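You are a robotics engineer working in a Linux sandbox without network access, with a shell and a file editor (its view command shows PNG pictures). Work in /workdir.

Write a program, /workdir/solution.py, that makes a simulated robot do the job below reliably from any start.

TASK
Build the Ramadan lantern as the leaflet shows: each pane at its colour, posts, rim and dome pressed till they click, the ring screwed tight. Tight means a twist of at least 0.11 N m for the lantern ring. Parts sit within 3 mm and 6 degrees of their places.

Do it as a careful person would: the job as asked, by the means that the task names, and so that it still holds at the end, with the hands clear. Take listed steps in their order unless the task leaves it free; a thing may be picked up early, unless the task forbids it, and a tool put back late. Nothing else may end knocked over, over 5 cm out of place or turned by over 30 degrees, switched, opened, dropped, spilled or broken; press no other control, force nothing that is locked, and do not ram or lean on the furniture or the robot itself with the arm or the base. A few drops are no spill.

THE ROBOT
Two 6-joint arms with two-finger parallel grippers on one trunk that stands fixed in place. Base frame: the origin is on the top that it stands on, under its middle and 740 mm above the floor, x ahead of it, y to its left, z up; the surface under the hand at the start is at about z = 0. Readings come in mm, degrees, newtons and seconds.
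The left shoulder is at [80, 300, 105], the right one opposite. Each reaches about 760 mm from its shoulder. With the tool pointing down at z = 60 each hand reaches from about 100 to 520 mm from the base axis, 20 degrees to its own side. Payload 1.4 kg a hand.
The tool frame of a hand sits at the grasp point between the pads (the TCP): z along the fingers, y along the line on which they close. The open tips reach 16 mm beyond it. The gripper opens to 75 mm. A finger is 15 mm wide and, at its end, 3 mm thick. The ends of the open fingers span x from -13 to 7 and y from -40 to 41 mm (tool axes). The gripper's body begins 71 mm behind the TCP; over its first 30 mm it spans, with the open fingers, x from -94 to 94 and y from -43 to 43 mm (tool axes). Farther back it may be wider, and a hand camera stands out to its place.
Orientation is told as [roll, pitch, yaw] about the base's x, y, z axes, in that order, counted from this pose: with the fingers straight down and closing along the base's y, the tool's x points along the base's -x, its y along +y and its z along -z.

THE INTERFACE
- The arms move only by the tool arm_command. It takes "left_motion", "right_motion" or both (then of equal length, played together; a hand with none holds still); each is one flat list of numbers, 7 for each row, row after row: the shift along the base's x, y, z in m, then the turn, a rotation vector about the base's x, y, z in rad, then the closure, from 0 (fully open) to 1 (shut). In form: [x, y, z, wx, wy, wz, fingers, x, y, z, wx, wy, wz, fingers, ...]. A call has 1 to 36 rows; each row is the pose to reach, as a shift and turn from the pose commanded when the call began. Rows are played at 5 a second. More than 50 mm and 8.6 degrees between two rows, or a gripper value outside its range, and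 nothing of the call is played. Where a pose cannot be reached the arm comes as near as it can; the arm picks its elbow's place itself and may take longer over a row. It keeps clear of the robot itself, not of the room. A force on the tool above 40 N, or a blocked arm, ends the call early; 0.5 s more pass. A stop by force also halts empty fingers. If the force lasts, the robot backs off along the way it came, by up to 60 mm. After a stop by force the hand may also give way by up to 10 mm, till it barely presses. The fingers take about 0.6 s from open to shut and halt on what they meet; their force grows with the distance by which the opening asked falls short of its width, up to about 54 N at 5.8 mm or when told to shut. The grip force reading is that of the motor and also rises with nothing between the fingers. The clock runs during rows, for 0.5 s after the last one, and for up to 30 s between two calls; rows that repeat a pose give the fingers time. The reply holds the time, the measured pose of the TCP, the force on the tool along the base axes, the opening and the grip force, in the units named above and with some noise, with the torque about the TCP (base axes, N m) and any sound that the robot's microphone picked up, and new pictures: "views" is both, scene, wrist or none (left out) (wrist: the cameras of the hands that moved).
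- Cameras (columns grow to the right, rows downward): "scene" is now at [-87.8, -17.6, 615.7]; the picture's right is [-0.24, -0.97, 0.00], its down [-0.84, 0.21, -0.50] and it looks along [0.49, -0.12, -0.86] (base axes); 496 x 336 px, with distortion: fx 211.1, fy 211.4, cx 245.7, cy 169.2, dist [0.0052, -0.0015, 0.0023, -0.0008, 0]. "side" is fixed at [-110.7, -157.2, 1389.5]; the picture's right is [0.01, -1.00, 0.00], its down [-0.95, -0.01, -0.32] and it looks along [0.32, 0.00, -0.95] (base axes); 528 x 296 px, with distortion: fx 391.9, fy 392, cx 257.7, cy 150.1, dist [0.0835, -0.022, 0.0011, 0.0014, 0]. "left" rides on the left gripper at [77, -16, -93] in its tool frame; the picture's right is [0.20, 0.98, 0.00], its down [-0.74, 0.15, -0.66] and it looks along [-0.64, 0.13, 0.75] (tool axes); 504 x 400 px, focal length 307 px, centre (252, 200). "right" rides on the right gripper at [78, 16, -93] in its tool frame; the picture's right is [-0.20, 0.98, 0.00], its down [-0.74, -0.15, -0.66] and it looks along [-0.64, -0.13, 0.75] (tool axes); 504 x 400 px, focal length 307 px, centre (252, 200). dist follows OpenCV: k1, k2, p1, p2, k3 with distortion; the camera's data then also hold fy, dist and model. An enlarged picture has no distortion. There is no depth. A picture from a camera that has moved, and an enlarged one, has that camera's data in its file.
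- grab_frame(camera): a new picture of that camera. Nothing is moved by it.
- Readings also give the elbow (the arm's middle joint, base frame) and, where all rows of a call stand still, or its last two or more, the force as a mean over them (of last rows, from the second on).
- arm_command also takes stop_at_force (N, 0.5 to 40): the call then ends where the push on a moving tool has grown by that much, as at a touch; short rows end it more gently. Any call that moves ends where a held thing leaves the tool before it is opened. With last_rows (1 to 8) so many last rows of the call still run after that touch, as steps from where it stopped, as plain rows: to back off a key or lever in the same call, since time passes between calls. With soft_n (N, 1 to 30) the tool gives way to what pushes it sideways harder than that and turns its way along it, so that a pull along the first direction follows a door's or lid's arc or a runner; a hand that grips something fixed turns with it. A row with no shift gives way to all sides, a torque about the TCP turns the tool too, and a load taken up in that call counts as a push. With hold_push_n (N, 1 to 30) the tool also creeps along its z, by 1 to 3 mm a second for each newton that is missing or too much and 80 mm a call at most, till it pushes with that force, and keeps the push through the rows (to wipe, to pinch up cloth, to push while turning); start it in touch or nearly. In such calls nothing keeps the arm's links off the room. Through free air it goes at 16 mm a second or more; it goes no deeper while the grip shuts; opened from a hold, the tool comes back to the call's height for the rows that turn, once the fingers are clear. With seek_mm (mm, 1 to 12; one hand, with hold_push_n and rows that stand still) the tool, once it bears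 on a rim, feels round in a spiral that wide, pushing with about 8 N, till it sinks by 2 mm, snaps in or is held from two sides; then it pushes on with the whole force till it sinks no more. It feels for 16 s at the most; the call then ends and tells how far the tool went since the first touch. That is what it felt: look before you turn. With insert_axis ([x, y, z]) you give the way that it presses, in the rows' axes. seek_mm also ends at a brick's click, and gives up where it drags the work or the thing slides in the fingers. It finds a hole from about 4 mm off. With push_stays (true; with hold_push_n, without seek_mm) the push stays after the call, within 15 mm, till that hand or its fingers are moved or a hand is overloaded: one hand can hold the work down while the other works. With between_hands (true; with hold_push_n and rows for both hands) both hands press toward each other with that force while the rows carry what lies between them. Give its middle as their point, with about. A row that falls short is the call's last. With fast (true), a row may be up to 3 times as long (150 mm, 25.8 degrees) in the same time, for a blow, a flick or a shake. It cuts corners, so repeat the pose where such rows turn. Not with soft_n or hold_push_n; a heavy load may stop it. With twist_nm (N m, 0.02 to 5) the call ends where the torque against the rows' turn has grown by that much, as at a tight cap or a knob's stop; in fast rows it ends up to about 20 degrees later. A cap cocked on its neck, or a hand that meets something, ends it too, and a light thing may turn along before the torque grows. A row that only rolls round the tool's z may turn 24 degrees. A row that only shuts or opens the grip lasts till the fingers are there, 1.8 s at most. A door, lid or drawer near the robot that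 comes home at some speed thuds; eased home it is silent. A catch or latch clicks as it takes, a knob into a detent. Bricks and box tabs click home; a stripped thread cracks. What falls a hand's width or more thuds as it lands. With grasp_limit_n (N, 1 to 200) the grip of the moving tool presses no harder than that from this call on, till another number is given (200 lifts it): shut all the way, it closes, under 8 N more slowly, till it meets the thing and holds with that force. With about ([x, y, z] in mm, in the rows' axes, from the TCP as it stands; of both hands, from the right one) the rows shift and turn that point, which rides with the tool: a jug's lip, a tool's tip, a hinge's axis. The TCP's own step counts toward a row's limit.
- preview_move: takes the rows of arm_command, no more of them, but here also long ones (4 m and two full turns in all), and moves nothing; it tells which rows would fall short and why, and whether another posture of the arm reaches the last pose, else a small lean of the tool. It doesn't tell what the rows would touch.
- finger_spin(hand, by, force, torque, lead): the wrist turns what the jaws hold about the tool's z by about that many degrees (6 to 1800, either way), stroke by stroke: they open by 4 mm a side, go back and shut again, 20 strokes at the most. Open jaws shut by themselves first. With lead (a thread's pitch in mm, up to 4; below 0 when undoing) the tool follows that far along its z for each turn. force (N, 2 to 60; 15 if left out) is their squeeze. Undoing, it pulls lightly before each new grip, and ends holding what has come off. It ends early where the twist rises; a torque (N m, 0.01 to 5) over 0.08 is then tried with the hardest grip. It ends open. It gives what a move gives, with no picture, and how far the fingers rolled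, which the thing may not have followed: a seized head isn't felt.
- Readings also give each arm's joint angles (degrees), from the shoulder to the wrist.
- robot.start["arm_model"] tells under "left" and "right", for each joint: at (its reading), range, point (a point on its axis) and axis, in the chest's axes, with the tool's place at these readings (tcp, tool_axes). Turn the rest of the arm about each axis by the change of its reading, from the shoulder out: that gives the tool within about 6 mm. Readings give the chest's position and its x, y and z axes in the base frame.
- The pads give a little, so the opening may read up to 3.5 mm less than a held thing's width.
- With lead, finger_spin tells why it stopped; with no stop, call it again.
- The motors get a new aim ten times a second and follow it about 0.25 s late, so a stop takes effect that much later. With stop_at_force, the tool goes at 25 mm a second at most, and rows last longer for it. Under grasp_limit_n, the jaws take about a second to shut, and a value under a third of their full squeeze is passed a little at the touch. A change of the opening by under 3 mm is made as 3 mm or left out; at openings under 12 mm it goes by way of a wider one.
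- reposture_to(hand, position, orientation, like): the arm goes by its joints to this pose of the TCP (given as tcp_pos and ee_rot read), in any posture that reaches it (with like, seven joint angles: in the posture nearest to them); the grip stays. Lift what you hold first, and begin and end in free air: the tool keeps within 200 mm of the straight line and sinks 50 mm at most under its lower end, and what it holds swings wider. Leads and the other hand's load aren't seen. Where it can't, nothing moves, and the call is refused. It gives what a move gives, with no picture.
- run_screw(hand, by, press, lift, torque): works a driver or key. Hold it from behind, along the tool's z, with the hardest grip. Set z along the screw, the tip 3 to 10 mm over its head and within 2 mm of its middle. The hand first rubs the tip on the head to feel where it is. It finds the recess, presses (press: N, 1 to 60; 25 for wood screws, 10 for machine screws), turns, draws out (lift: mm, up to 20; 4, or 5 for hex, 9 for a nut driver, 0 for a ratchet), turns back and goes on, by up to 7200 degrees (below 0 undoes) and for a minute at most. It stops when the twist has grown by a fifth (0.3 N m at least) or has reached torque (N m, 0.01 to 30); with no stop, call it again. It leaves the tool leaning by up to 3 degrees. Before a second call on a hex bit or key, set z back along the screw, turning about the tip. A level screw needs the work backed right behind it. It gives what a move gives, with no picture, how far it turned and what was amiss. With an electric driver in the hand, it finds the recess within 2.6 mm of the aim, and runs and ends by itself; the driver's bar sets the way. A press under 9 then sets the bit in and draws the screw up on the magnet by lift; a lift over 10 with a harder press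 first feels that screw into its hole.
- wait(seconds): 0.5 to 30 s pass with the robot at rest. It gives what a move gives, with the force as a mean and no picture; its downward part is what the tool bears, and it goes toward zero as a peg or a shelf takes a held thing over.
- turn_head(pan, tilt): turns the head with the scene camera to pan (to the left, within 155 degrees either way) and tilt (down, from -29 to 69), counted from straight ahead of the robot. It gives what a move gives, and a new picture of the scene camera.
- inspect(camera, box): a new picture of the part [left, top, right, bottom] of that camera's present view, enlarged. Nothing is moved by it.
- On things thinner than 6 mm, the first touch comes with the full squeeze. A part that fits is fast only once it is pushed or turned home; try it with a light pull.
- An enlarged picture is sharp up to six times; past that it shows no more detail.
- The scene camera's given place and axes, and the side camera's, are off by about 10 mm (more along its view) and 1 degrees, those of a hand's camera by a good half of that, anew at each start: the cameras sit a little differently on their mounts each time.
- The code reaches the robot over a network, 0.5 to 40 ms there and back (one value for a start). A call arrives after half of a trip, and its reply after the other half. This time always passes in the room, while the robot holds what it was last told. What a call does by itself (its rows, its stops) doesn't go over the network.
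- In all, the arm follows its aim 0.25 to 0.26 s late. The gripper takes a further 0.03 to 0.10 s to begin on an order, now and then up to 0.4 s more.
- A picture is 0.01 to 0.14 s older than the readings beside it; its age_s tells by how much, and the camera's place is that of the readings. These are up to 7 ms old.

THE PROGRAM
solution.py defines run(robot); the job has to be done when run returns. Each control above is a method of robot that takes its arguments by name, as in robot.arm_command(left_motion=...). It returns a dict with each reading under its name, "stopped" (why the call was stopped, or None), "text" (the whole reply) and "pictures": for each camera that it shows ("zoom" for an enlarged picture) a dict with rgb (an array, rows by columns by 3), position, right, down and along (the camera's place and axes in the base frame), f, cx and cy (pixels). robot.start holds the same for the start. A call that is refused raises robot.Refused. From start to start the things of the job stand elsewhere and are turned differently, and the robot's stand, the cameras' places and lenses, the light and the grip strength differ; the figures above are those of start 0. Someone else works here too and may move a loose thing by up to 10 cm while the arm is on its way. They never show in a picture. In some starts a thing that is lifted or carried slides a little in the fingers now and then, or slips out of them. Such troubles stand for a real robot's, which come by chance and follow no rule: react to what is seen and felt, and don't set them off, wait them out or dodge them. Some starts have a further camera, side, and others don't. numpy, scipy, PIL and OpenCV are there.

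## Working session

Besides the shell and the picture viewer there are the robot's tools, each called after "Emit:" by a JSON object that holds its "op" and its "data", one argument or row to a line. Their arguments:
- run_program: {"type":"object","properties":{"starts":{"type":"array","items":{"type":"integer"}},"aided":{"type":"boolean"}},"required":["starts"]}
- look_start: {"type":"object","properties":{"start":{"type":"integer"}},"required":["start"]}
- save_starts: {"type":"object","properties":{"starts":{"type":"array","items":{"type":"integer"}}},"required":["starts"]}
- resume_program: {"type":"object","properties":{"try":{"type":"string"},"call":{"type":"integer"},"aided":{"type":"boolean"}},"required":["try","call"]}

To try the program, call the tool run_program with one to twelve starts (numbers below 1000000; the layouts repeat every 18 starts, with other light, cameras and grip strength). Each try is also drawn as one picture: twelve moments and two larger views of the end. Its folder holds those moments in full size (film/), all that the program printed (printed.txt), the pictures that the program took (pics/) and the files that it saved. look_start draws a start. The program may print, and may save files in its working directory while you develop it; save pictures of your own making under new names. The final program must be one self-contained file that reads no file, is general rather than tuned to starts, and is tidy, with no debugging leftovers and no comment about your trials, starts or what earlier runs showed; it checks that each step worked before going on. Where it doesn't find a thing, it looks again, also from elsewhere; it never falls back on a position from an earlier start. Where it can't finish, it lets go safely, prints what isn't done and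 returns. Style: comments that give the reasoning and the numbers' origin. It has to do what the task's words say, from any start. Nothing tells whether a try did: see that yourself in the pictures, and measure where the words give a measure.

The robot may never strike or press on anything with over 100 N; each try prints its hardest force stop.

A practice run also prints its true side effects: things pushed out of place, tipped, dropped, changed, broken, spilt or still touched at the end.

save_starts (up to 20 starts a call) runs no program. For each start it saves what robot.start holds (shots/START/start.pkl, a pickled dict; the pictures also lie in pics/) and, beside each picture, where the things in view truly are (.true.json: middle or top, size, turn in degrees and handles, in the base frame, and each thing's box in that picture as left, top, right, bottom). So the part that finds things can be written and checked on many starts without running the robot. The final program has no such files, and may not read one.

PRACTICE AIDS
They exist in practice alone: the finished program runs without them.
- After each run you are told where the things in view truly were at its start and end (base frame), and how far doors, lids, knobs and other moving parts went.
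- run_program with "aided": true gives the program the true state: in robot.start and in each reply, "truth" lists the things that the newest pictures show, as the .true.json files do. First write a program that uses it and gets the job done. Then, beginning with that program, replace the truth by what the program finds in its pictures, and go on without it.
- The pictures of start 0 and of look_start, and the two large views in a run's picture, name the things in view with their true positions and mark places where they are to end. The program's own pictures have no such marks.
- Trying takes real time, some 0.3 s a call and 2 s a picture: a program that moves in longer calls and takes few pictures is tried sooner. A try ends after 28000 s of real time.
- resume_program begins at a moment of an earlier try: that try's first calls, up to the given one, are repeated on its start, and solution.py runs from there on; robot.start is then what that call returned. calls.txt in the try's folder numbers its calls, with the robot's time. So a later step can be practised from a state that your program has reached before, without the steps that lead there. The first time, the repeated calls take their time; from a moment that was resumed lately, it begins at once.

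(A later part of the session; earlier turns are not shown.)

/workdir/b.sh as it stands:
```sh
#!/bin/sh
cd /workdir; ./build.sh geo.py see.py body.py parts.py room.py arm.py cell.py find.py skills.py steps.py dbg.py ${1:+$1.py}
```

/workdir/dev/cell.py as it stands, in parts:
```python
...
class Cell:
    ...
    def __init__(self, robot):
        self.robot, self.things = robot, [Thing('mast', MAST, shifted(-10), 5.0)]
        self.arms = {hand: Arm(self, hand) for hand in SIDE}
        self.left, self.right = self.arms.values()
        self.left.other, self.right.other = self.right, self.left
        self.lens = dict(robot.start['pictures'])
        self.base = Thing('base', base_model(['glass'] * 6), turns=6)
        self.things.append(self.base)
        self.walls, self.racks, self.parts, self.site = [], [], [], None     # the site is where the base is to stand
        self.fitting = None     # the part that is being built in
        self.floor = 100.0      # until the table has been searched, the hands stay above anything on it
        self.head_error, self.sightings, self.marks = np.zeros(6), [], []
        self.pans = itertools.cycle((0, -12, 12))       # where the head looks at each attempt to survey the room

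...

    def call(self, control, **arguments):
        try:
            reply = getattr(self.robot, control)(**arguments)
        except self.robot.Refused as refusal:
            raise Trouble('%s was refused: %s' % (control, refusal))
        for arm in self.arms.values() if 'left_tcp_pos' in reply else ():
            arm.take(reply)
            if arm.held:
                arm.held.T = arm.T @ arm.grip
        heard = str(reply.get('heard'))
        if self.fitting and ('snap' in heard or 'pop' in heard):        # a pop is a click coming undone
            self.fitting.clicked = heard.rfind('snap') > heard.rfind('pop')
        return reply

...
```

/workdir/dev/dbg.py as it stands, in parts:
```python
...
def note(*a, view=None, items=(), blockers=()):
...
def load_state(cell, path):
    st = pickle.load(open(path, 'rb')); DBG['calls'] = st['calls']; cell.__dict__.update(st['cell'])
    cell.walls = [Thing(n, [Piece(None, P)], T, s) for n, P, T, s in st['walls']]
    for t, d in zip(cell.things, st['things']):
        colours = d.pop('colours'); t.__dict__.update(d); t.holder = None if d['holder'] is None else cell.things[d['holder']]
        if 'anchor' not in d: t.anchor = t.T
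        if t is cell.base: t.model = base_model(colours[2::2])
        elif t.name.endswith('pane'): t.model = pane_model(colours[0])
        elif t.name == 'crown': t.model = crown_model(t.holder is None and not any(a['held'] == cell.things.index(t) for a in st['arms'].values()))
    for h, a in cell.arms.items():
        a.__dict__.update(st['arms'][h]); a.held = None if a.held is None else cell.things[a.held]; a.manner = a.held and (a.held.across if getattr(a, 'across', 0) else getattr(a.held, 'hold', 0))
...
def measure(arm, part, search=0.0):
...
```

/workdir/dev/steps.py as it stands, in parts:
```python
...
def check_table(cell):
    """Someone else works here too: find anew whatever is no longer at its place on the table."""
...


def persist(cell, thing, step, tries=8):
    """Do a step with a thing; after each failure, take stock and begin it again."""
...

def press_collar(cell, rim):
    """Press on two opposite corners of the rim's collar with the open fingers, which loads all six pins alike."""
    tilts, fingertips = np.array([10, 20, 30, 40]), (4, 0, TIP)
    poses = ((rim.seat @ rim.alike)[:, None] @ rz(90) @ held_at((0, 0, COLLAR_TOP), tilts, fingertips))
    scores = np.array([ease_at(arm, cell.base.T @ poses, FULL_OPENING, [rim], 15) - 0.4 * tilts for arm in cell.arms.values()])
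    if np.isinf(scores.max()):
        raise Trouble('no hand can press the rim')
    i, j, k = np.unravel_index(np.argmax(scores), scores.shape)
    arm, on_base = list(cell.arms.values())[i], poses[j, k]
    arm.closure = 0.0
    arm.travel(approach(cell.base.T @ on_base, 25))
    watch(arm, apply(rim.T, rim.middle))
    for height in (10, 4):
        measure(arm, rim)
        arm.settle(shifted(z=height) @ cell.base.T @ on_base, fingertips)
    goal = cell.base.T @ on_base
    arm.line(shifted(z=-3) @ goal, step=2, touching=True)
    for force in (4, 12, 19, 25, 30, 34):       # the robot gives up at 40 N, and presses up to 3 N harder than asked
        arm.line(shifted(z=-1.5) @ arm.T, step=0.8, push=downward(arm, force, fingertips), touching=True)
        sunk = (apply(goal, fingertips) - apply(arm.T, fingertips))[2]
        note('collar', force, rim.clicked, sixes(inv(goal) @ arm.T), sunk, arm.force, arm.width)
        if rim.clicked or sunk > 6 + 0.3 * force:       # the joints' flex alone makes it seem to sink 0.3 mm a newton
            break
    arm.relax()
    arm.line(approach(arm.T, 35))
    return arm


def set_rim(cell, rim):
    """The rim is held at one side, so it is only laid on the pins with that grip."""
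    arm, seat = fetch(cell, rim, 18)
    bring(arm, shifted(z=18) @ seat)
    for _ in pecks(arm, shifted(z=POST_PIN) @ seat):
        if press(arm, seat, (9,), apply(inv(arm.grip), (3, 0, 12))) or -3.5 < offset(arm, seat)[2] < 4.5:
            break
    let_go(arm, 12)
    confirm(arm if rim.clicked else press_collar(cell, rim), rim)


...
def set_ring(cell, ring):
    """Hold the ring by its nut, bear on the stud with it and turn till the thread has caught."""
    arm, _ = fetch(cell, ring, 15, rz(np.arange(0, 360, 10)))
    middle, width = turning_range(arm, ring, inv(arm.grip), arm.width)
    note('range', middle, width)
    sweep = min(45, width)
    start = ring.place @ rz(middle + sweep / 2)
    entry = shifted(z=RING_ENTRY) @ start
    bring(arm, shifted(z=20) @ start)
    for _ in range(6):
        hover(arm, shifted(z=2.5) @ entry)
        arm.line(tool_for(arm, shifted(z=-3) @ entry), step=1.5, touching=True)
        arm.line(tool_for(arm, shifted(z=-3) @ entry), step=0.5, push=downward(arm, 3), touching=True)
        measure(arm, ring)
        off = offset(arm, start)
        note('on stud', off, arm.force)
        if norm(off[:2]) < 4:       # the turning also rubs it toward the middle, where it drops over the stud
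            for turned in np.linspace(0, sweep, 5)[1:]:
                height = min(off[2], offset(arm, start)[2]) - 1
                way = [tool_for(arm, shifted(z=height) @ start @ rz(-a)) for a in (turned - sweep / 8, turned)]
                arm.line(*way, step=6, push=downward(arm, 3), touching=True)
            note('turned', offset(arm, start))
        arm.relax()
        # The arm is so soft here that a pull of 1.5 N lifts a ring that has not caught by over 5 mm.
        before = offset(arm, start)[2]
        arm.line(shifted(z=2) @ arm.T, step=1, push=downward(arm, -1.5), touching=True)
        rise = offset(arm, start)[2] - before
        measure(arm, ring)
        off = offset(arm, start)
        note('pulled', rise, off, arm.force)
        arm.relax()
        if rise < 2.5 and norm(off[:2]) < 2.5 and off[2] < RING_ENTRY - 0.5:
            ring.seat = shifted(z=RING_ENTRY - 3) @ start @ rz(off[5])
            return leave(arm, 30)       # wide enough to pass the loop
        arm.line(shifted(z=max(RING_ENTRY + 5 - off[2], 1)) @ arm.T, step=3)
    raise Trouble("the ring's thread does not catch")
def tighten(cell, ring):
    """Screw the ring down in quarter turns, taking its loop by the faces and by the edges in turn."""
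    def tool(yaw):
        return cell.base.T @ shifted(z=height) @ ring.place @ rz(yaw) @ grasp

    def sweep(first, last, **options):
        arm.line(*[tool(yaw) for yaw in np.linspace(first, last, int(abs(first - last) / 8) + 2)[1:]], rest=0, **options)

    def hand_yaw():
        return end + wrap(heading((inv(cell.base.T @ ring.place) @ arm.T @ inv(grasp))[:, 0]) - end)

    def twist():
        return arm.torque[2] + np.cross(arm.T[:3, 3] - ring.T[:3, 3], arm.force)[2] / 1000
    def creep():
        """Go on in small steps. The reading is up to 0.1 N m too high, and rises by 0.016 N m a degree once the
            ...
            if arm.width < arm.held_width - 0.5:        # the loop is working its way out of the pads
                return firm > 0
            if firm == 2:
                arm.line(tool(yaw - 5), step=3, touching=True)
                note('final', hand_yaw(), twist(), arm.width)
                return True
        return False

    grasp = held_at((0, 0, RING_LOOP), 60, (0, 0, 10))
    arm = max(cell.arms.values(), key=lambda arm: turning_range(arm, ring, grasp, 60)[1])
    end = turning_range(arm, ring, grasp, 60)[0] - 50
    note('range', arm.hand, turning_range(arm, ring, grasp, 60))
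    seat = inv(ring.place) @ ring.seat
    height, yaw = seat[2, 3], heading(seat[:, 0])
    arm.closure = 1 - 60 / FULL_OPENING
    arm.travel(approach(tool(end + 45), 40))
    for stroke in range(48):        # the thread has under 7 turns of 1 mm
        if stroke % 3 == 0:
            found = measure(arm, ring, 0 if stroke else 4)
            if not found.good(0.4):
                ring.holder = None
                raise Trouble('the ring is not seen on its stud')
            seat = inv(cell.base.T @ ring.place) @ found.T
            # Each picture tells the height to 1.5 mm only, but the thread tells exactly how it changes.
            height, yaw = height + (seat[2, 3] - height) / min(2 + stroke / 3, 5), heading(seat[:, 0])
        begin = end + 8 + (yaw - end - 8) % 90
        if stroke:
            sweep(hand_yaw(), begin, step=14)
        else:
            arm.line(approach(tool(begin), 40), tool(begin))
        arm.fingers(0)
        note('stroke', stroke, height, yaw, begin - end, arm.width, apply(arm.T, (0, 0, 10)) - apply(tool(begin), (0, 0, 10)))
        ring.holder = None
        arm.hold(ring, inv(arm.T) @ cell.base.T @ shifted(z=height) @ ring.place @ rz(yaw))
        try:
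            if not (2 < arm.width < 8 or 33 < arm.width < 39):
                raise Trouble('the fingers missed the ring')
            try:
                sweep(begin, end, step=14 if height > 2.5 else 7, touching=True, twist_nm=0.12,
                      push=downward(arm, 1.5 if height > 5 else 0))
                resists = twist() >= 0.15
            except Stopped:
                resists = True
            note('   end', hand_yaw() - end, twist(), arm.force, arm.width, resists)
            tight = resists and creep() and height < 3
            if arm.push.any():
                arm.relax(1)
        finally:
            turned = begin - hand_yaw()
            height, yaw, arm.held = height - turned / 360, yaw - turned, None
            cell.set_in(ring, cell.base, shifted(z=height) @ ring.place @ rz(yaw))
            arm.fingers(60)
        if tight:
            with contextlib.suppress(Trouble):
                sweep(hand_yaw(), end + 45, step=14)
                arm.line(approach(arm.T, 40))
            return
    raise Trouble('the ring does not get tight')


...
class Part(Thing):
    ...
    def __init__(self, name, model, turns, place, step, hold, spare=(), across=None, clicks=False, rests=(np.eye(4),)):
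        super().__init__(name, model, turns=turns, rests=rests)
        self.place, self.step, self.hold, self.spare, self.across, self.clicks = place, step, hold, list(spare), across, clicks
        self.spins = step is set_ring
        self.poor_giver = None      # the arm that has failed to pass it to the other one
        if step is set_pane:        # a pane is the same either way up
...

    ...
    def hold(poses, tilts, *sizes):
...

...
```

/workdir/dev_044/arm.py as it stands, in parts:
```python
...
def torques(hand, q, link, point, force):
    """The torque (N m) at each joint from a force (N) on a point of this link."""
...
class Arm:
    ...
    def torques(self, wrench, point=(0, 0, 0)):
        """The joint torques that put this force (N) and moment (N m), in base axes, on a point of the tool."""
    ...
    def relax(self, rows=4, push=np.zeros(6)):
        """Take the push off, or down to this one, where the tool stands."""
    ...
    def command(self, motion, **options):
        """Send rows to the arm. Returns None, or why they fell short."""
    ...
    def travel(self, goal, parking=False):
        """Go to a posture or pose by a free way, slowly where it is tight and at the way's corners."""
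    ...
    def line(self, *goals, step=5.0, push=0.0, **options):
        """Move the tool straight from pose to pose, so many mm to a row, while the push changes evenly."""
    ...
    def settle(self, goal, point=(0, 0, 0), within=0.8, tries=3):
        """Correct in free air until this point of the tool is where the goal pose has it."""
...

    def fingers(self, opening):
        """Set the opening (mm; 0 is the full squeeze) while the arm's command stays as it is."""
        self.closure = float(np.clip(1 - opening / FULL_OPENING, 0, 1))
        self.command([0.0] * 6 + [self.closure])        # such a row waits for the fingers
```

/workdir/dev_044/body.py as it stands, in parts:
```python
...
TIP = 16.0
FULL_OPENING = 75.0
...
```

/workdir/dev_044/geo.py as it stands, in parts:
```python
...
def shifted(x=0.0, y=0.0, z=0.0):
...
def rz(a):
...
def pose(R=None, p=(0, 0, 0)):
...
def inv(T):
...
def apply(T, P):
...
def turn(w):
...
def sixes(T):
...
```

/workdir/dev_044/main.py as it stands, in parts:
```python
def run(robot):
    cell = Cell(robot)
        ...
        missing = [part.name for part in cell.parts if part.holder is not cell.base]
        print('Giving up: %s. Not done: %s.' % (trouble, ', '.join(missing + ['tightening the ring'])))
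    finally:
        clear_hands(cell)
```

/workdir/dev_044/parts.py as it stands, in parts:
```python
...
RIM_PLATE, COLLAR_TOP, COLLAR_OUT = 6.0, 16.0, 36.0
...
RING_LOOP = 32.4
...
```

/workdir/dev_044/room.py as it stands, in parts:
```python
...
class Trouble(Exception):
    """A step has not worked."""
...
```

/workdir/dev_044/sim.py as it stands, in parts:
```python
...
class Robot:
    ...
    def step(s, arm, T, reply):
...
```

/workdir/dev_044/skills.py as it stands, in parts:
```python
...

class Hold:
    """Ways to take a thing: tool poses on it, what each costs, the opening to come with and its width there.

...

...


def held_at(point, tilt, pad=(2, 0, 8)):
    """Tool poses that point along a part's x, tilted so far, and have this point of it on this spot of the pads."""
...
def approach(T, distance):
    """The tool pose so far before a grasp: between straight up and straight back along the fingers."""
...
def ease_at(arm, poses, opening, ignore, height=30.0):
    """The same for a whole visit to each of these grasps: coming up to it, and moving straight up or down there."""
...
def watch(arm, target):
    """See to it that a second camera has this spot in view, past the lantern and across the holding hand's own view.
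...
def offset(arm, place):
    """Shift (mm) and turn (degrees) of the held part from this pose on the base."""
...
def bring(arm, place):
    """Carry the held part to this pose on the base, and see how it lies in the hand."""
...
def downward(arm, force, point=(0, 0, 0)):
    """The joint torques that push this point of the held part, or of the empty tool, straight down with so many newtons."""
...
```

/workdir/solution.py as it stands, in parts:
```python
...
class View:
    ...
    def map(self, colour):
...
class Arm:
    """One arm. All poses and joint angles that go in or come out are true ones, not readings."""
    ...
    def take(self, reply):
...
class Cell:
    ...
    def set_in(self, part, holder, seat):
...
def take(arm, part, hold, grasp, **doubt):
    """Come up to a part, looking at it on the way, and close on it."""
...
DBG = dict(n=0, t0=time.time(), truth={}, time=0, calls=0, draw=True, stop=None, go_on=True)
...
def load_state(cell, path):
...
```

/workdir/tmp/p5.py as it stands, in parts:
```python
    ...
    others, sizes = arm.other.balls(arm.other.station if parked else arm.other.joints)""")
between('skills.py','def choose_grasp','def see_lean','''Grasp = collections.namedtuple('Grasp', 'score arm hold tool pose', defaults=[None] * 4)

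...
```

```bash
cd /workdir; sed -n 562,606p dev/steps.py; sed -n 1,30p dev/body.py; grep -n "def arm_command" -A42 dev/sim.py | cut -c1-170
```

```text
def survey_room(cell, base):
    """Find the walls and the base, and the errors of the arms and cameras by that and by things far from it."""
    if not cell.marks:
        cell.lens['scene'] = cell.call('turn_head', pan=next(cell.pans), tilt=52)['pictures']['scene']
    views = head_views(cell)
    find_room(cell, views, cell.leaflet, 8.0)
    locate(cell, base, views)
    calibrate(cell, base, 4)
    views = head_views(cell)
    find_room(cell, views, cell.leaflet, 15.0)
    for thing in cell.racks + [part for part in cell.parts if part.step is set_dome]:
        cell.park()
        if pick_out(cell, thing, views, thing.rests[:1]):
            calibrate(cell, thing, 2)


def survey_table(cell, base):
    """Find all the rest, and which pane belongs in which slot."""
    views = head_views(cell)
    find_room(cell, views, cell.leaflet, 2.0)
    for thing in cell.racks + sorted((p for p in cell.parts if p.holder is None), key=lambda p: -p.radius):
        locate(cell, thing, views)
    cell.park()
    marks = read_marks(cell)
    for pane, slot in zip(cell.parts_in(cell.racks[0]), match_panes(cell, cell.racks[0], marks)):
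        pane.name, pane.model = marks[slot] + ' pane', pane_model(marks[slot])
        pane.place = rz(60 * slot + 30) @ shifted(SLOT_OUT, 0, WELL_FLOOR) @ rz(90)
    base.model, cell.floor = base_model(marks), 0.0


def set_part(cell, part):
    cell.fitting = part
    if part.holder is not cell.base:
        check_table(cell)
        part.step(cell, part)
    if part.step is set_ring:
        tighten(cell, part)


def furnish(cell):
    cell.parts, cell.leaflet = make_parts(), Thing('leaflet', LEAFLET)
    cell.racks = [Thing('pane rack', PANE_RACK), Thing('post rack', POST_RACK)]
    cell.things += cell.parts + cell.racks + [cell.leaflet]
    for rack, step in zip(cell.racks, (set_pane, set_post)):
        for part, y in zip([p for p in cell.parts if p.step is step], RACK_PLACES):
# ---------------------------------------------------------------- the robot's own shape
# Measured in its pictures, in tool axes. A finger is a right-angled plate: its straight edge faces the
# camera at x = 7, its end is 12 mm wide at z = 16, and its far edge slopes away at about 45 degrees.

TIP = 16.0
FULL_OPENING = 75.0
PARKED = np.array([0, -22, 62, 80, 0, 0.0])     # the hand high up, out of the other's way and of the head's sight of the table
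CAMERA = {'left': np.array([77.0, -16.0, -93.0]), 'right': np.array([78.0, 16.0, -93.0])}


@functools.lru_cache(200)
def hand_model(opening):
    end = [(7, 0, TIP), (7, 2.8, TIP), (-4.6, 0, TIP), (-4.6, 2, TIP)]
    pad = [(7, 0, -7.7), (7, 6.85, -7.7), (-20.6, 0, -3), (-20.6, 2, -3)]
    neck = [(7, 2.4, -30), (7, 14, -30), (-46, 2.4, -30), (-46, 3, -30)]
    root = [(7, 3, -52), (7, 34, -52), (-92, 3, -42), (-92, 20, -52)]
    model = [Piece('dark', [(x, side * (y + opening / 2 + 0.1), z) for x, y, z in points], rough=rough)
             for side in (1, -1) for points, rough in ((end + pad, False), (pad + neck, False), (neck + root, True))]
    return model + [Piece('dark', block((-95, 12), (-43, 43), (-85, -48)), rough=True)]


# The rest of the arm as boxes for the pictures, and as balls (x, y, z, radius) for keeping clear.
LINK_BOXES = [[Piece(None, block(*size), rough=True) for size in sizes] for sizes in (
    [((-40, 42), (-46, 46), (-105, 28))],
    [((-30, 30), (-42, 42), (-20, UPPER + 40))],
    [((-105, 40), (-58, 58), (-45, 90)), ((-100, -20), (-42, 42), (0, FORE + 40))],
    [((-82, 35), (-38, 38), (-30, 112))],
    [],
    [((-76, -12), (-32, 32), (-190, -85))])]
LINK_BALLS = [np.array(balls, float) for balls in (
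176:    def arm_command(s, left_motion=None, right_motion=None, twist_nm=None, **k):
177-        w = s.w; arm = w.left if left_motion else w.right; rows = np.reshape(left_motion or right_motion, (-1, 7)); out = {}; start = arm.cmd
178-        if len(rows) > 36 or rows[:, 6].min() < 0 or rows[:, 6].max() > 1: raise Refused('rows')
179-        poses = [pose(turn(r[3:6]) @ start[:3, :3], start[:3, 3] + 1000 * r[:3]) for r in rows]
180-        for a, b in zip([start] + poses, poses):
181-            if norm((a - b)[:3, 3]) > 50 or np.degrees(norm(turn_between(a, b))) > 8.6: raise Refused('row too long')
182-        for i, (T, r) in enumerate(zip(poses, rows)):
183-            s.t += 0.2; arm.cmd = T; s.step(arm, T, out)
184-            want = 75 * (1 - r[6]); s.close(arm, want if len(rows) == 1 or want > arm.width else max(want, arm.width - 25), out)
185-            if s.slip and arm.held and s.t > s.slip[1] and getattr(arm.held, 'at', None) is None:
186-                if s.slip[0] == 'slide':
187-                    d = np.r_[s.rng.normal(0, 2), 0, abs(s.rng.normal(0, 2)), 0, s.rng.normal(0, 4), 0]; arm.grip = shifted(2, 0, 8) @ small(d) @ shifted(-2, 0, -8) @
188-                else: p, arm.held, arm.width = arm.held, None, 0.0; s.fall(p); out['stopped'] = 'the held thing left the tool'
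189-                s.slip = None
190-            if arm.F > 40: out['stopped'] = 'force'
191-            if twist_nm and arm.Mz > twist_nm - 0.05: out['stopped'] = 'torque'
192-            if out.get('stopped'): arm.free = arm.q; arm.cmd = fk(arm.hand, arm.q); break
193-            if i % 2 == 0 or i == len(rows) - 1:
194-                centres, radii = arm_balls(arm.hand, arm.joints, arm.width, arm.load()); centres = centres[0].T.copy(); n = len(radii) - (len(arm.load()) if arm.held 
195-                for t in w.obstacles():
196-                    if t is arm.held or t.holder and t.holder is arm.held: continue
197-                    g = np.full(len(radii), 0.0); t.narrow(g, centres, radii)
198-                    if arm.held and (t.holder is w.base or t is w.base or t in w.racks) and (getattr(arm.held, 'at', 0) is not None or t in w.racks or arm.held.T[2, 3
199-                    if g.min() < -1.5 and s.t > s.hit.get(t, -9) + 6 and not (t is w.base and arm.T[2, 3] < 60 and not w.parts_in(t)): s.hit[t] = s.t; s.say('HIT', ar
200-                if (centres[2, ARM_BALLS:n] - radii[ARM_BALLS:n]).min() < -1.5: s.say('HIT table')
201-                if arms_apart(arm, arm.joints[None])[0] < -20: s.say('HIT other arm')
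202-            name = str(s.opt.get('move', '')).replace('_', ' ')
203-            for t in w.things:
204-                if t.name == name and not s.moved and t.holder is None and not arm.held and 130 < norm(arm.T[:3, 3] - t.T[:3, 3]) < 190 and s.t > s.opt.get('after', 1
205-                    for _ in range(99):
206-                        T2 = shifted(*s.rng.uniform(-70, 70, 2)) @ t.T
207-                        if table_gaps(w, T2[None, :3, 3] * (1, 1, 0), [t] + w.parts_in(t))[0] > t.radius + 5 and T2[0, 3] > 130 + t.radius: s.moved = True; s.say('MOV
208-        s.t += 0.5
209-        return s.reply(**out)
210-    def picture(s, name, box):
211-        w = s.w; lens = s.start['pictures'][name]; H, W = lens['rgb'].shape[:2]; k = W / (box[2] - box[0]); size = (W, int(round(k * (box[3] - box[1]))))
212-        f, c = lens['f'] * k, ((lens['cx'] - box[0] + 0.5) * k - 0.5, (lens['cy'] - box[1] + 0.5) * k - 0.5)
213-        told = s.head if name == 'scene' else fk(name, w.arms[name].q) @ w.arms[name].mount; true = s.head @ s.head_err if name == 'scene' else w.camera(name)
214-        items = [(s.table, np.eye(4))] + [(t.model, t.T) for t in w.walls + w.things if t.name != 'mast'] + [b for a in w.arms.values() for b in arm_blockers(a.hand, 
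215-        return dict(rgb=render(true, f, c, size, items, s.rng), position=told[:3, 3].round(2), right=told[:3, 0], down=told[:3, 1], along=told[:3, 2], f=f, cx=c[0], c
216-    def inspect(s, camera, box): return dict(text='', stopped=None, pictures={'zoom': s.picture(camera, box)})
217-    def turn_head(s, pan, tilt):
218-        s.head = shifted(-80, 0, 630) @ rz(pan) @ ry(90 + tilt) @ rz(-90); return s.reply(pictures={'scene': s.picture('scene', (0, 0, 496, 336))})
```

```bash
cd /workdir; cat > tmp/ed.py <<'E'
import sys; sys.path.insert(0,'tmp'); from sub import sub
sub('cell.py','''        self.fitting = None     # the part that is being built in
''','''        self.fitting = None     # the part that is being built in
        self.clicks = 0         # how many parts are held by a click, going by the sounds
''')
sub('cell.py','''        if self.fitting and ('snap' in heard or 'pop' in heard):        # a pop is a click coming undone
''','''        self.clicks += heard.count('snap') - heard.count('pop')     # a pop is a click coming undone
        if self.fitting and self.fitting.clicks and ('snap' in heard or 'pop' in heard):
''')
sub('cell.py','''    def call(self, control, **arguments):
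''','''    def all_clicked(self):
        return self.clicks >= sum(part.clicks for part in self.parts)

    def call(self, control, **arguments):
''')
sub('arm.py','''    def fingers(self, opening):
        """Set the opening (mm; 0 is the full squeeze) while the arm's command stays as it is."""
        self.closure = float(np.clip(1 - opening / FULL_OPENING, 0, 1))
        self.command([0.0] * 6 + [self.closure])        # such a row waits for the fingers
''','''    def fingers(self, opening, gently=False):
        """Set the opening (mm; 0 squeezes, with 15 N if gently) while the arm's command stays as it is."""
        self.closure = float(np.clip(1 - opening / FULL_OPENING, 0, 1))
        self.command([0.0] * 6 + [self.closure], grasp_limit_n=15 if gently else 200)       # such a row waits for the fingers
''')
s=open('dev/steps.py').read()
a=s.index('def press_collar'); b=s.index('def set_rim')
s=s[:a]+'''def come_over(cell, part, poses, costs, opening):
    """Bring an empty hand 4 mm over the easiest of these poses at a part of the lantern. Returns the arm and the pose."""
    scores = np.array([ease_at(arm, cell.base.T @ poses, opening, [part], 15) - costs for arm in cell.arms.values()])
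    if np.isinf(scores.max()):
        raise Trouble('no hand can press the %s' % part.name)
    i, *k = np.unravel_index(np.argmax(scores), scores.shape)
    arm, on_base = list(cell.arms.values())[i], poses[tuple(k)]
    arm.closure = 1 - opening / FULL_OPENING
    arm.travel(approach(cell.base.T @ on_base, 25))
    watch(arm, apply(part.T, part.middle))
    for height in (10, 4):
        measure(arm, part)
        arm.settle(shifted(z=height) @ cell.base.T @ on_base, FINGERTIPS)
    return arm, cell.base.T @ on_base


def bear_down(arm, goal, done):
    """Push straight down with the fingertips, which are at the tool pose goal, harder and harder until it is done."""
    for force in (4, 12, 19, 25, 30, 34):       # the robot gives up at 40 N, and presses up to 3 N harder than asked
        arm.line(shifted(z=-1.5) @ arm.T, step=0.8, push=downward(arm, force, FINGERTIPS), touching=True)
        sunk = (apply(goal, FINGERTIPS) - apply(arm.T, FINGERTIPS))[2]
        note('bear', force, done(), sixes(inv(goal) @ arm.T), sunk, arm.force, arm.width)
        if done() or sunk > 6 + 0.3 * force:        # the joints' flex alone makes it seem to sink 0.3 mm a newton
            break


def press_collar(cell, rim):
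    """Press on two opposite corners of the rim's collar with the open fingers, which loads all six pins alike."""
    tilts = np.array([10, 20, 30, 40])
    poses = (rim.seat @ rim.alike)[:, None] @ rz(90) @ held_at((0, 0, COLLAR_TOP), tilts, FINGERTIPS)
    arm, goal = come_over(cell, rim, poses, 0.4 * tilts, FULL_OPENING)
    arm.line(shifted(z=-3) @ goal, step=2, touching=True)
    bear_down(arm, goal, lambda: rim.clicked)
    arm.relax()
    arm.line(approach(arm.T, 35))
    return arm


def press_again(cell):
    """Press home whatever has come undone under the crown. Held by its sides, the crown passes the push to the dome."""
    crown, ring = cell.parts[-2:]
    poses = (crown.seat @ crown.alike)[:, None] @ crown.hold.poses
    # The ring's loop is wider than the crown, so it had better not lie across the fingers.
    across = np.abs(poses[..., :3, 1] @ ring.seat[:3, 0]) if ring.holder is cell.base else 0
    arm, goal = come_over(cell, crown, poses, crown.hold.costs + 12 * across ** 4, crown.hold.opening)
    arm.settle(goal, FINGERTIPS)
    arm.fingers(0)
    try:
        if abs(arm.width - crown.hold.width) < 4:
            bear_down(arm, goal, cell.all_clicked)
            arm.relax(push=downward(arm, 2.5, FINGERTIPS))
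    finally:
        arm.fingers(crown.hold.opening)
        arm.line(approach(arm.T, 35))
    if not cell.all_clicked():
        raise Trouble('a click has come undone')


'''+s[b:]
open('dev/steps.py','w').write(s)
sub('skills.py','''class Hold:
''','''FINGERTIPS = (4, 0, TIP)        # the spot of a leaning hand that bears on what is under it


class Hold:
''')
sub('steps.py','''    bring(arm, shifted(z=20) @ start)
    for _ in range(6):
''','''    bring(arm, shifted(z=20) @ start)
    arm.fingers(0, gently=True)     # the thread has to be able to set the nut straight between the pads
    for _ in range(6):
''')
sub('steps.py','''        # The arm is so soft here that a pull of 1.5 N lifts a ring that has not caught by over 5 mm.
        before = offset(arm, start)[2]
        arm.line(shifted(z=2) @ arm.T, step=1, push=downward(arm, -1.5), touching=True)
''','''        before = offset(arm, start)[2]
        if cell.all_clicked():      # the arm is so soft here that a pull of 1.5 N lifts what is loose by over 5 mm
            arm.line(shifted(z=2) @ arm.T, step=1, push=downward(arm, -1.5), touching=True)
''')
sub('steps.py','''    """Screw the ring down in quarter turns, taking its loop by the faces and by the edges in turn."""
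''','''    """Screw the ring down in quarter turns, taking its loop by the faces and by the edges in turn.

    A hard grip lets every jolt of the arm through to the dome's click, so it is kept for the last 3 mm."""
''')
sub('steps.py','''    grasp = held_at((0, 0, RING_LOOP), 60, (0, 0, 10))
''','''    # The loop's edges belong in the middle of the pads; for its faces the pads have to lie on its near arc.
    grasp, _ = grasps = [held_at((0, 0, RING_LOOP), 60, pad) for pad in ((0, 0, 10), (-1.5, 0, 7))]
''')
sub('steps.py','''        begin = end + 8 + (yaw - end - 8) % 90
''','''        begin = end + 8 + (yaw - end - 8) % 90
        grasp, low = grasps[round((begin - yaw) / 90) % 2], height < 3
''')
sub('steps.py','''            arm.line(approach(tool(begin), 40), tool(begin))
        arm.fingers(0)
''','''            arm.line(approach(tool(begin), 40), tool(begin))
        arm.settle(tool(begin), (0, 0, 10), 2.5, 1)
        arm.fingers(0, gently=not low)
''')
sub('steps.py','''step=14 if height > 2.5 else 7,''','''step=7 if low else 14,''')
sub('steps.py','''            tight = resists and creep() and height < 3
''','''            ring.tight = resists and low and creep()
''')
sub('steps.py','''        if tight:
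            with contextlib.suppress(Trouble):
                sweep(hand_yaw(), end + 45, step=14)
                arm.line(approach(arm.T, 40))
            return
    raise Trouble('the ring does not get tight')
''','''        if ring.tight or not cell.all_clicked():
            break
    with contextlib.suppress(Trouble):
        sweep(hand_yaw(), end + 45, step=14)
        arm.line(approach(arm.T, 40))
    if not cell.all_clicked():
        raise Trouble('a click has come undone')
    if not ring.tight:
        raise Trouble('the ring does not get tight')
''')
sub('steps.py','''        self.spins = step is set_ring
''','''        self.spins, self.tight = step is set_ring, False
''')
sub('steps.py','''    if part.step is set_ring:
        tighten(cell, part)
''','''    if part.step in (set_crown, set_ring) and not cell.all_clicked():
        press_again(cell)
    if part.step is set_ring and not part.tight:
        tighten(cell, part)
''')
sub('main.py','''        print('Giving up: %s. Not done: %s.' % (trouble, ', '.join(missing + ['tightening the ring'])))
''','''        missing += ['the clicks'] * (not cell.all_clicked()) + ['tightening the ring'] * (not cell.parts[-1].tight)
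        print('Giving up: %s. Not done: %s.' % (trouble, ', '.join(missing)))
''')
sub('dbg.py',"""    if 'anchor' not in d: t.anchor = t.T
""","""    if 'anchor' not in d: t.anchor = t.T
        cell.clicks = st['cell'].get('clicks', sum(bool(d.get('clicked')) for d in st['things'][:-4]))
""")
E
python3 tmp/ed.py; grep -n "clicks" dev/dbg.py | cut -c1-120; ls runs/044_start1013 | grep "^s0[89]\|^m0[89]" | tr '\n' ' '; grep -n "=====\|range\|on stud\|turned\|pulled" runs/044_start1013/log.txt | tail -8; sed -n 225,235p dev/sim.py | cut -c1-200
```

```text
45:    st = dict(calls=DBG['calls'], cell=dict(plain(cell, ('floor', 'head_error', 'marks', 'site', 'clicks') + ('sighti
56:        cell.clicks = st['cell'].get('clicks', sum(bool(d.get('clicked')) for d in st['things'][:-4]))
m0801_right_16_0.pkl m0807_right_16_0.pkl m0823_right_17_6.pkl m0827_right_17_0.pkl m0832_right_17_0.pkl m0841_right_17_0.pkl m0874_right_18_6.pkl m0878_right_18_0.pkl m0885_right_18_0.pkl m0894_right_18_0.pkl m0900_right_18_0.pkl m0904_right_18_4.pkl m0922_right_18_0.pkl m0940_right_18_0.pkl m0955_right_18_0.pkl m0970_right_18_0.pkl m0985_right_18_0.pkl s0809_crown.pkl s0844_ring.pkl 965:c766 ===== set_part dome 0 1085.80 
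1024:c809 ===== set_part crown 0 1133.90 
1071:c844 ===== set_part ring 0 1180.30 
1091:c872 range 392.50 95.00 
1116:c888 on stud [1.5 -2.2 9.2 1.3 -1.1 -0.3] [-1.2 -1 2.8] 
1117:c892 turned [-0.9 -0.3 8.3 0.2 -0.1 -44.8] 
1129:c897 pulled -1.15 [-0 0.2 6.2 0.2 -0.1 -42.7] [3.4 3.7 -3.5] 
1138:c903 range right [120 120.] 
    if 'DBG' in globals(): DBG['draw'] = bool(opt.get('draw')); DBG['stop'] = opt.get('stop')
    if 'skip' in opt:       # begin with the first so many parts already built in
        _order = in_order
        def in_order(cell):
            parts = _order(cell); w = robot.w
            for p in parts[:int(opt['skip'])]:
                twin = w.things[cell.things.index(p)]; cell.set_in(p, cell.base, p.place); p.clicked = True
                seat = inv(w.base.T) @ p.T; seat = min(robot.seats(twin)[0], key=lambda S: norm((S - seat)[:3, 3])); w.set_in(twin, w.base, seat)
            return parts[int(opt['skip']):]
    run(robot)
    w = robot.w; print('RESULT', layout, seed, 'in base:', len(w.parts_in(w.base)), 'snapped', len(robot.snapped), 'twist', robot.screw and round(-robot.screw[0] * 360 * 0.016, 2))
```

```bash
cd /workdir; cat > tmp/ed.py <<'E'
import sys; sys.path.insert(0,'tmp'); from sub import sub
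sub('steps.py','''    if part.holder is not cell.base:
        check_table(cell)
        part.step(cell, part)
''','''    check_table(cell)
    if part.holder is not cell.base:
        part.step(cell, part)
''')
sub('sim.py',"cell.set_in(p, cell.base, p.place); p.clicked = True","cell.set_in(p, cell.base, p.place); p.clicked = p.clicks; cell.clicks += p.clicks")
E
python3 tmp/ed.py; cat > dev/t26.py <<'E'
def main(cell):
    import glob
    load_state(cell, glob.glob('/workdir/runs/044_start1013/m0904*')[0]); DBG['draw'] = True
    ring = cell.parts[-1]
    for a in cell.arms.values(): a.take(cell.robot.start)
    def say(*a): print(*map(fmt, a))
    say('clicks', cell.clicks)
    _hold = Arm.hold; n = [0]
    def hold(arm, thing, grip):
        _hold(arm, thing, grip)
        if thing is ring and arm.width < 10:
            n[0] += 1
            if n[0] in (2, 5):
                arm.fingers(0); G = arm.T; side = G[:3, 1]; ahead = np.cross(side, Z); c = cell.clicks
                for size in (6, 10, 15, 20):
                    for name, w in (('up', 2 * Z), ('ahead', ahead), ('side', side)):
                        if cell.clicks == c:
                            arm.line(shifted(*size * w) @ G, shifted(*-0.5 * size * w) @ G, G, step=45, touching=True); say('jerk', name, size, cell.clicks, arm.width)
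    Arm.hold = hold
    persist(cell, ring, set_part); say('clicks', cell.clicks, ring.tight)
E
./b.sh t26; python3 -c "import ast;ast.parse(open('solution.py').read())"
```

```text
(no output)
```

Emit:
{"op": "resume_program", "data": {
  "try": "044_start1013",
  "call": 904
}}

```text
start 1013: the program ran to its end; ended at 1654 s after 171 calls; force stops 0; side effects: none; picture: runs/049_start1013/film.png
truly, at the start (base frame, mm): lantern base middle [271.0, -156.0, 19.0], turned -176.0 degrees; lantern candle middle [120.0, -113.0, 29.0], turned 83.0 degrees; red pane middle [454.0, 340.0, 56.0], turned 1.0 degrees; green pane middle [455.0, 260.0, 56.0], turned 1.0 degrees; blue pane middle [457.0, 180.0, 56.0], turned 1.0 degrees; red pane middle [454.0, 300.0, 56.0], turned 1.0 degrees; green pane middle [456.0, 220.0, 56.0], turned 1.0 degrees; blue pane middle [457.0, 140.0, 56.0], turned 1.0 degrees; lantern crown middle [268.0, -445.0, 6.0], turned -149.0 degrees; lantern post middle [453.0, 40.0, 54.0], turned -90.0 degrees; lantern post middle [453.0, 0.0, 54.0], turned -90.0 degrees; lantern post middle [453.0, -40.0, 54.0], turned -90.0 degrees; lantern post middle [453.0, -80.0, 54.0], turned -90.0 degrees; lantern post middle [453.0, -120.0, 54.0], turned -90.0 degrees; lantern post middle [453.0, -160.0, 54.0], turned -90.0 degrees; lantern rim middle [329.0, 20.0, 8.0], turned -88.0 degrees
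truly, at the end (base frame, mm): lantern base middle [219.0, 26.0, 19.0], turned -174.0 degrees; red pane middle [224.0, -22.0, 67.0], turned 6.0 degrees; green pane middle [174.0, 46.0, 67.0], turned -114.0 degrees; blue pane middle [179.0, -2.0, 67.0], turned -54.0 degrees; lantern crown middle [218.0, 26.0, 208.0], turned -42.0 degrees; lantern post middle [186.0, 72.0, 79.0], turned -121.0 degrees; lantern post middle [163.0, 21.0, 79.0], turned -41.0 degrees; lantern post middle [196.0, -25.0, 79.0], turned -59.0 degrees; lantern rim middle [219.0, 26.0, 128.0], turned -114.0 degrees; lantern dome middle [219.0, 26.0, 175.0], turned -174.0 degrees; lantern ring middle [219.0, 26.0, 241.0], turned 168.0 degrees; lantern leaflet middle [477.0, -440.0, 147.0], turned -89.0 degrees
clicks 8
jerk up 6 8 4.80
jerk ahead 6 8 4.80
jerk side 6 8 4.80
jerk up 10 8 4.80
jerk ahead 10 8 4.80
jerk side 10 8 4.80
jerk up 15 8 4.80
jerk ahead 15 8 4.80
jerk side 15 8 4.80
jerk up 20 8 4.80
jerk ahead 20 8 4.80
jerk side 20 8 4.80
jerk up 6 8 4.40
jerk ahead 6 8 4.40
jerk side 6 8 4.40
jerk up 10 8 4.40
jerk ahead 10 8 4.40
jerk side 10 8 4.40
jerk up 15 8 4.40
jerk ahead 15 8 4.40
jerk side 15 8 4.40
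jerk up 20 8 4.40
jerk ahead 20 8 4.40
jerk side 20 8 4.40
clicks 8 True
BUILT
real 977 sim 1654 calls 1075 arm 936 pics 21
```

```bash
cd /workdir; grep "stroke\|  end\|final\|creep\|TEXT\|TROUBLE" runs/049*/log.txt | cut -c1-110 | awk '{printf "%s%s", $0, (NR%2?" | ":"\n")}' | head -40; cat > dev/t26.py <<'E'
def main(cell):
    import glob
    load_state(cell, glob.glob('/workdir/runs/044_start1013/m0904*')[0]); DBG['draw'] = True
    ring = cell.parts[-1]
    for a in cell.arms.values(): a.take(cell.robot.start)
    def say(*a): print(*map(fmt, a))
    _hold = Arm.hold; n = [0]
    def hold(arm, thing, grip):
        _hold(arm, thing, grip)
        if thing is ring and arm.width < 10:
            n[0] += 1
            if n[0] == 1:
                arm.fingers(0); G = arm.T; side = G[:3, 1]; ahead = np.cross(side, Z); c = cell.clicks
                for k in (12, 16, 20, 24):
                    for w in (-ahead, ahead):
                        if cell.clicks == c:
                            arm.line(G, step=0.3, push=arm.torques(np.r_[k * w - 8 * Z, 0, 0, 0], (0, 0, 10)), touching=True); d = sixes(inv(G) @ arm.T)
                            arm.line(G, step=2, touching=True); say('push', k, cell.clicks, d, arm.width)
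            if n[0] == 4: raise Enough
    Arm.hold = hold
    persist(cell, ring, set_part); say('clicks', cell.clicks, ring.tight)
E
./b.sh t26
```

```text
c911 stroke 0 6.49 15.36 35.36 37.60 [0.1 1.2 -4.9]  | c912    end 0.09 0.08 [1.2 -1.1 -0.6] 37.60 False 
c916 stroke 1 6.40 -19.81 90.19 5.60 [1.57 0.66 -0.02]  | c917    end 0.51 0.06 [-0.3 -1.5 1.4] 5.60 False 
c921 stroke 2 6.15 -109.45 90.55 36.80 [1.88 -0.48 0.22]  | c922    end 0.30 0.06 [-0.4 -2.1 0.8] 36.80 False 
c929 stroke 3 5.77 160.16 90.16 5.20 [1.62 0.97 1.37]  | c943    end 0.07 0.05 [1 -1 0.9] 4.80 False 
c947 stroke 4 5.52 69.83 89.83 36.80 [1.23 0.52 0.42]  | c948    end -0.41 0.05 [1.7 -1.2 0.] 36.80 False 
c952 stroke 5 5.27 -20.45 89.55 5.20 [1.45 0.64 1.01]  | c953    end -0.45 0.09 [0.9 -2.2 -0.1] 5.20 False 
c960 stroke 6 5.00 -111.41 88.59 37.20 [1.78 0.07 -0.21]  | c961    end 0.07 0.04 [0.9 -2.4 0.6] 37.20 False 
c964 stroke 7 4.75 -199.93 90.07 5.20 [1.46 0.81 1.16]  | c965    end 0.43 0.05 [1.2 -3.7 -0.3] 5.20 False 
c968 stroke 8 4.50 -289.57 90.43 37.20 [1.78 -0.31 0.58]  | c969    end 0.31 0.06 [0.2 -2.1 -1.1] 37.20 False 
c975 stroke 9 4.23 -21.85 88.15 4.80 [1.41 1.88 -0.18]  | c989    end -0.16 0.06 [2.1 -1.7 0.] 4.40 False 
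c992 stroke 10 3.98 -110.16 89.84 36.80 [1.74 -0.14 0.94]  | c993    end -0.05 0.02 [1.4 -0.9 -0.3] 36.80 False 
c996 stroke 11 3.73 -200.05 89.95 5.20 [1.18 0.89 1.32]  | c997    end -0.57 0.09 [2.2 -2.3 0.3] 5.20 False 
c1003 stroke 12 3.46 68.40 88.40 36.80 [1.5 -0.41 1.3]  | c1004    end 0.77 0.03 [0.3 -2.1 0.1] 36.80 False 
c1007 stroke 13 3.21 -19.23 90.77 5.20 [0.97 1.24 1.78]  | c1008    end 0.01 0.10 [1.4 -2.7 0.4] 5.20 False 
c1011 stroke 14 2.96 -109.99 90.01 36.80 [1.84 -0.22 -1.59]  | c1012    end 0.68 0.05 [0.5 -3.1 0.5] 36.80 False 
c1018 stroke 15 2.70 156.56 86.56 4.80 [1.86 0.07 1.6]  | c1019    end 0.58 0.02 [0.2 -1.4 -0.3] 4.80 False 
c1022 stroke 16 2.46 70.58 90.58 36.80 [1.82 0.16 -0.36]  | c1023    end 0.71 0.09 [0.2 -2 0.5] 36.80 False 
c1026 stroke 17 2.22 -19.29 90.71 4.80 [1.52 1.29 -0.01]  | c1027    end 0.24 0.05 [-0.1 -2 0.5] 4.80 False 
c1033 stroke 18 2.02 -110.17 89.83 36.80 [1.43 -0.52 0.47]  | c1034    end 0.43 0.03 [0.6 -2 0.1] 36.80 False 
c1037 stroke 19 1.77 -199.57 90.43 4.40 [0.69 1.42 -0.44]  | c1038    end 0.19 0.09 [1.1 -1 -0.9] 4.40 False 
c1041 stroke 20 1.52 -289.81 90.19 36.40 [1.26 0.77 1.86]  | c1042    end 1.25 0.06 [0.1 0.6 -0.3] 36.40 False 
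c1048 stroke 21 1.21 -18.11 91.89 4.80 [2.5 -0.8 -1.6]  | c1049    end 0.35 0.08 [1.5 -1.8 0.2] 4.80 False 
c1052 stroke 22 0.95 -109.65 90.35 36.40 [1.88 0.92 1.62]  | c1053    end 0.86 0.02 [-0.5 -0.3 -0.8] 36.40 False 
c1056 stroke 23 0.70 -199.14 90.86 4.80 [2 0.4 -0.3]  | c1057    end 0.47 0.04 [0.5 -0.4 0.4] 4.80 False 
c1063 stroke 24 0.46 70.12 90.12 36.80 [1.13 1.12 0.5]  | c1064   TEXT ['stopped in row 5 (right hand): the torque grew by the amount asked; the commanded pose is now t
c1064    end 74.81 -0.07 [0 -1.6 0.5] 36.80 True  | c1065 creep 143.31 143.53 0.14 36.80 
c1066 creep 141.81 142.03 0.12 36.80  | c1067 creep 140.31 140.92 0.12 36.80 
c1068 creep 138.81 139.33 0.16 36.80  | c1069 creep 137.31 137.74 0.20 36.80 
c1070 final 132.76 0.23 36.80  | 
```

Emit:
{"op": "resume_program", "data": {
  "try": "044_start1013",
  "call": 904
}}

```text
start 1013: the program ran to its end; ended at 1467 s after 95 calls; force stops 0; side effects: fl ring is still touched; picture: runs/050_start1013/film.png
truly, at the start (base frame, mm): lantern base middle [271.0, -156.0, 19.0], turned -176.0 degrees; lantern candle middle [120.0, -113.0, 29.0], turned 83.0 degrees; red pane middle [454.0, 340.0, 56.0], turned 1.0 degrees; green pane middle [455.0, 260.0, 56.0], turned 1.0 degrees; blue pane middle [457.0, 180.0, 56.0], turned 1.0 degrees; red pane middle [454.0, 300.0, 56.0], turned 1.0 degrees; green pane middle [456.0, 220.0, 56.0], turned 1.0 degrees; blue pane middle [457.0, 140.0, 56.0], turned 1.0 degrees; lantern crown middle [268.0, -445.0, 6.0], turned -149.0 degrees; lantern post middle [453.0, 40.0, 54.0], turned -90.0 degrees; lantern post middle [453.0, 0.0, 54.0], turned -90.0 degrees; lantern post middle [453.0, -40.0, 54.0], turned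 -90.0 degrees; lantern post middle [453.0, -80.0, 54.0], turned -90.0 degrees; lantern post middle [453.0, -120.0, 54.0], turned -90.0 degrees; lantern post middle [453.0, -160.0, 54.0], turned -90.0 degrees; lantern rim middle [329.0, 20.0, 8.0], turned -88.0 degrees
truly, at the end (base frame, mm): lantern base middle [225.0, 0.0, 22.0], turned -144.0 degrees; red pane middle [198.0, 40.0, 70.0], turned 36.0 degrees; red pane middle [256.0, -38.0, 70.0], turned 36.0 degrees; green pane middle [179.0, -4.0, 72.0], turned -84.0 degrees; blue pane middle [207.0, -43.0, 72.0], turned -23.0 degrees; lantern crown middle [232.0, 3.0, 211.0], turned -8.0 degrees; lantern post middle [176.0, 24.0, 84.0], turned -90.0 degrees; lantern post middle [221.0, 57.0, 81.0], turned -24.0 degrees; lantern post middle [182.0, -32.0, 85.0], turned -11.0 degrees; lantern post middle [233.0, -54.0, 83.0], turned -28.0 degrees; lantern rim middle [229.0, 2.0, 131.0], turned -84.0 degrees; lantern dome middle [230.0, 3.0, 178.0], turned -144.0 degrees; lantern ring middle [233.0, 5.0, 248.0], turned -93.0 degrees; post rack middle [452.0, -60.0, 14.0], turned -90.0 degrees; pane rack middle [456.0, 241.0, 11.0], turned -89.0 degrees
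push 12 8 [-2.6 -0.1 -4.6 0.7 -0.1 -0.4] 4.80
push 12 8 [-6.3 -1 2.1 -0.6 -1.1 -1.3] 4.80
push 16 8 [-2.1 0.1 -6.6 0.8 0.4 0.2] 4.80
push 16 8 [-10.7 -2.4 7.6 -1.1 -2.6 -2.4] 4.80
push 20 8 [1 2.1 -16.5 2.4 1.6 0.7] 4.80
push 20 8 [-12.6 -4.6 11.7 -1.8 -3.6 -3.5] 4.80
push 24 7 [3.3 -1.8 -23 4.3 2.4 1.6] 4.40
ring: a click has come undone
ENOUGH
real 541 sim 1467 calls 999 arm 511 pics 13
```

```bash
cd /workdir; grep -v "#[0-9]*@" runs/050*/log.txt | cut -c1-150 | sed -n '/pop/,$p' | head -70
```

```text
c931   TEXT ['heard: pop'] 
c932    end 0.81 0.09 [-0.1 -2.4 1.1] 4.40 False 
c936 TROUBLE ring a click has come undone tighten:2463 < set_part:2574 < guarded:2691 
c936 ===== set_part ring 1 1337.00 
c937 route 22.00 100 14 3 
c938 watch 1 13 [0.31 -0.93 -0.19] 1.52 0.00 
c939 lantern [1.6 2.8 1.7] [0.23 0.08 0.6] 0.80 322 0.91 
c940   far scene [-2.3 0.9 -0.7] 0.87 179 
c941   far left [-3.3 0.6 0.6] 0.83 272 
c941 held 0 [0.32 0.04 0.79] [-0.36 -0.52 -1.26] 0.60 65 rel [-0.1 0.6 203.6 -0.4 -0.3 118.1] 
c945 lantern [-0.39 0.59 1.32] [0.27 0.13 0.16] 0.76 266 1.08 
c946   far scene [-2.3 0.8 -0.6] 0.87 174 
c947   far left [-3.6 0.9 0.6] 0.85 210 
c947 held 0 [0.49 0.48 0.61] [1.01 -0.34 0.67] 0.57 62 rel [-0.5 0 203.6 1 -0.3 120.1] 
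c954 bear 4 False [-2.3 -0.3 -1.2 -0.1 -1 0.1] -2.57 [0.6 0.2 6.6] 32.80 
c955 bear 12 False [-5.6 -0.4 -4.4 -0.2 -1.8 0.] -7.19 [0.4 0.2 12.8] 32.80 
c956 bear 19 False [-4.8 -1.5 -4.2 -0.1 -2.2 -0.1] -6.57 [-1 1.1 19.3] 32.80 
c957   TEXT ['heard: snap'] 
c957 bear 25 True [-6.7 -1.8 -5.4 -0.1 -3 -0.1] -8.79 [-1 2.1 26.] 32.80 
c960 range right [115 120.] 
c960 route 22.00 100 4 3 
c962 lantern [0.79 0.41 0.44] [-0.07 0.16 0.] 0.86 12 9.23 
c963   far scene [-2.1 1.2 -0.6] 0.82 194 
c964   far left [-3.4 -0.4 -0.6] 0.76 112 
c964 held 0 [-0.24 1.28 -0.56] [-0.38 0.01 -0.67] 0.89 469 rel [-0.6 -0 220.7 -0.1 0.4 -111.1] 
c966 stroke 0 5.96 -111.09 93.91 37.20 [1.48 -0.85 -1.85] 
c967    end 0.93 0.10 [-0.5 -3 0.3] 37.20 False 
c971 stroke 1 5.70 -204.20 90.80 5.60 [1.43 0.76 1.85] 
c972    end 0.61 0.05 [-0.4 -1.1 0.4] 5.60 False 
c976 stroke 2 5.45 -294.21 90.79 37.20 [1 2 -0.5] 
c977    end 0.31 0.05 [1 -0.8 -0.3] 36.80 False 
c980 lantern [-1.58 1.02 -0.38] [-0.08 0.26 0.02] 0.64 63 5.08 
c981   far scene [-1.56 -0.39 -0.28] 0.46 18 
c982   far left [-3.2 -0 -1.] 0.75 114 
c982 held 0 [-0.17 -0.94 0.05] [1 0.04 0.57] 0.88 281 rel [-0.2 0.2 219.9 1 -0.2 -25.7] 
c984 stroke 3 5.12 -25.75 89.25 5.20 [2.1 -0.2 1.4] 
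c985    end 0.07 0.05 [1.3 -1.3 0.5] 5.20 False 
c989 stroke 4 4.87 -115.01 89.99 37.20 [1.77 0.47 0.68] 
c990    end 0.11 0.07 [0.8 -3.2 -1.] 37.20 False 
c993 stroke 5 4.62 -204.89 90.11 5.20 [1.95 -0.54 -0.02] 
```

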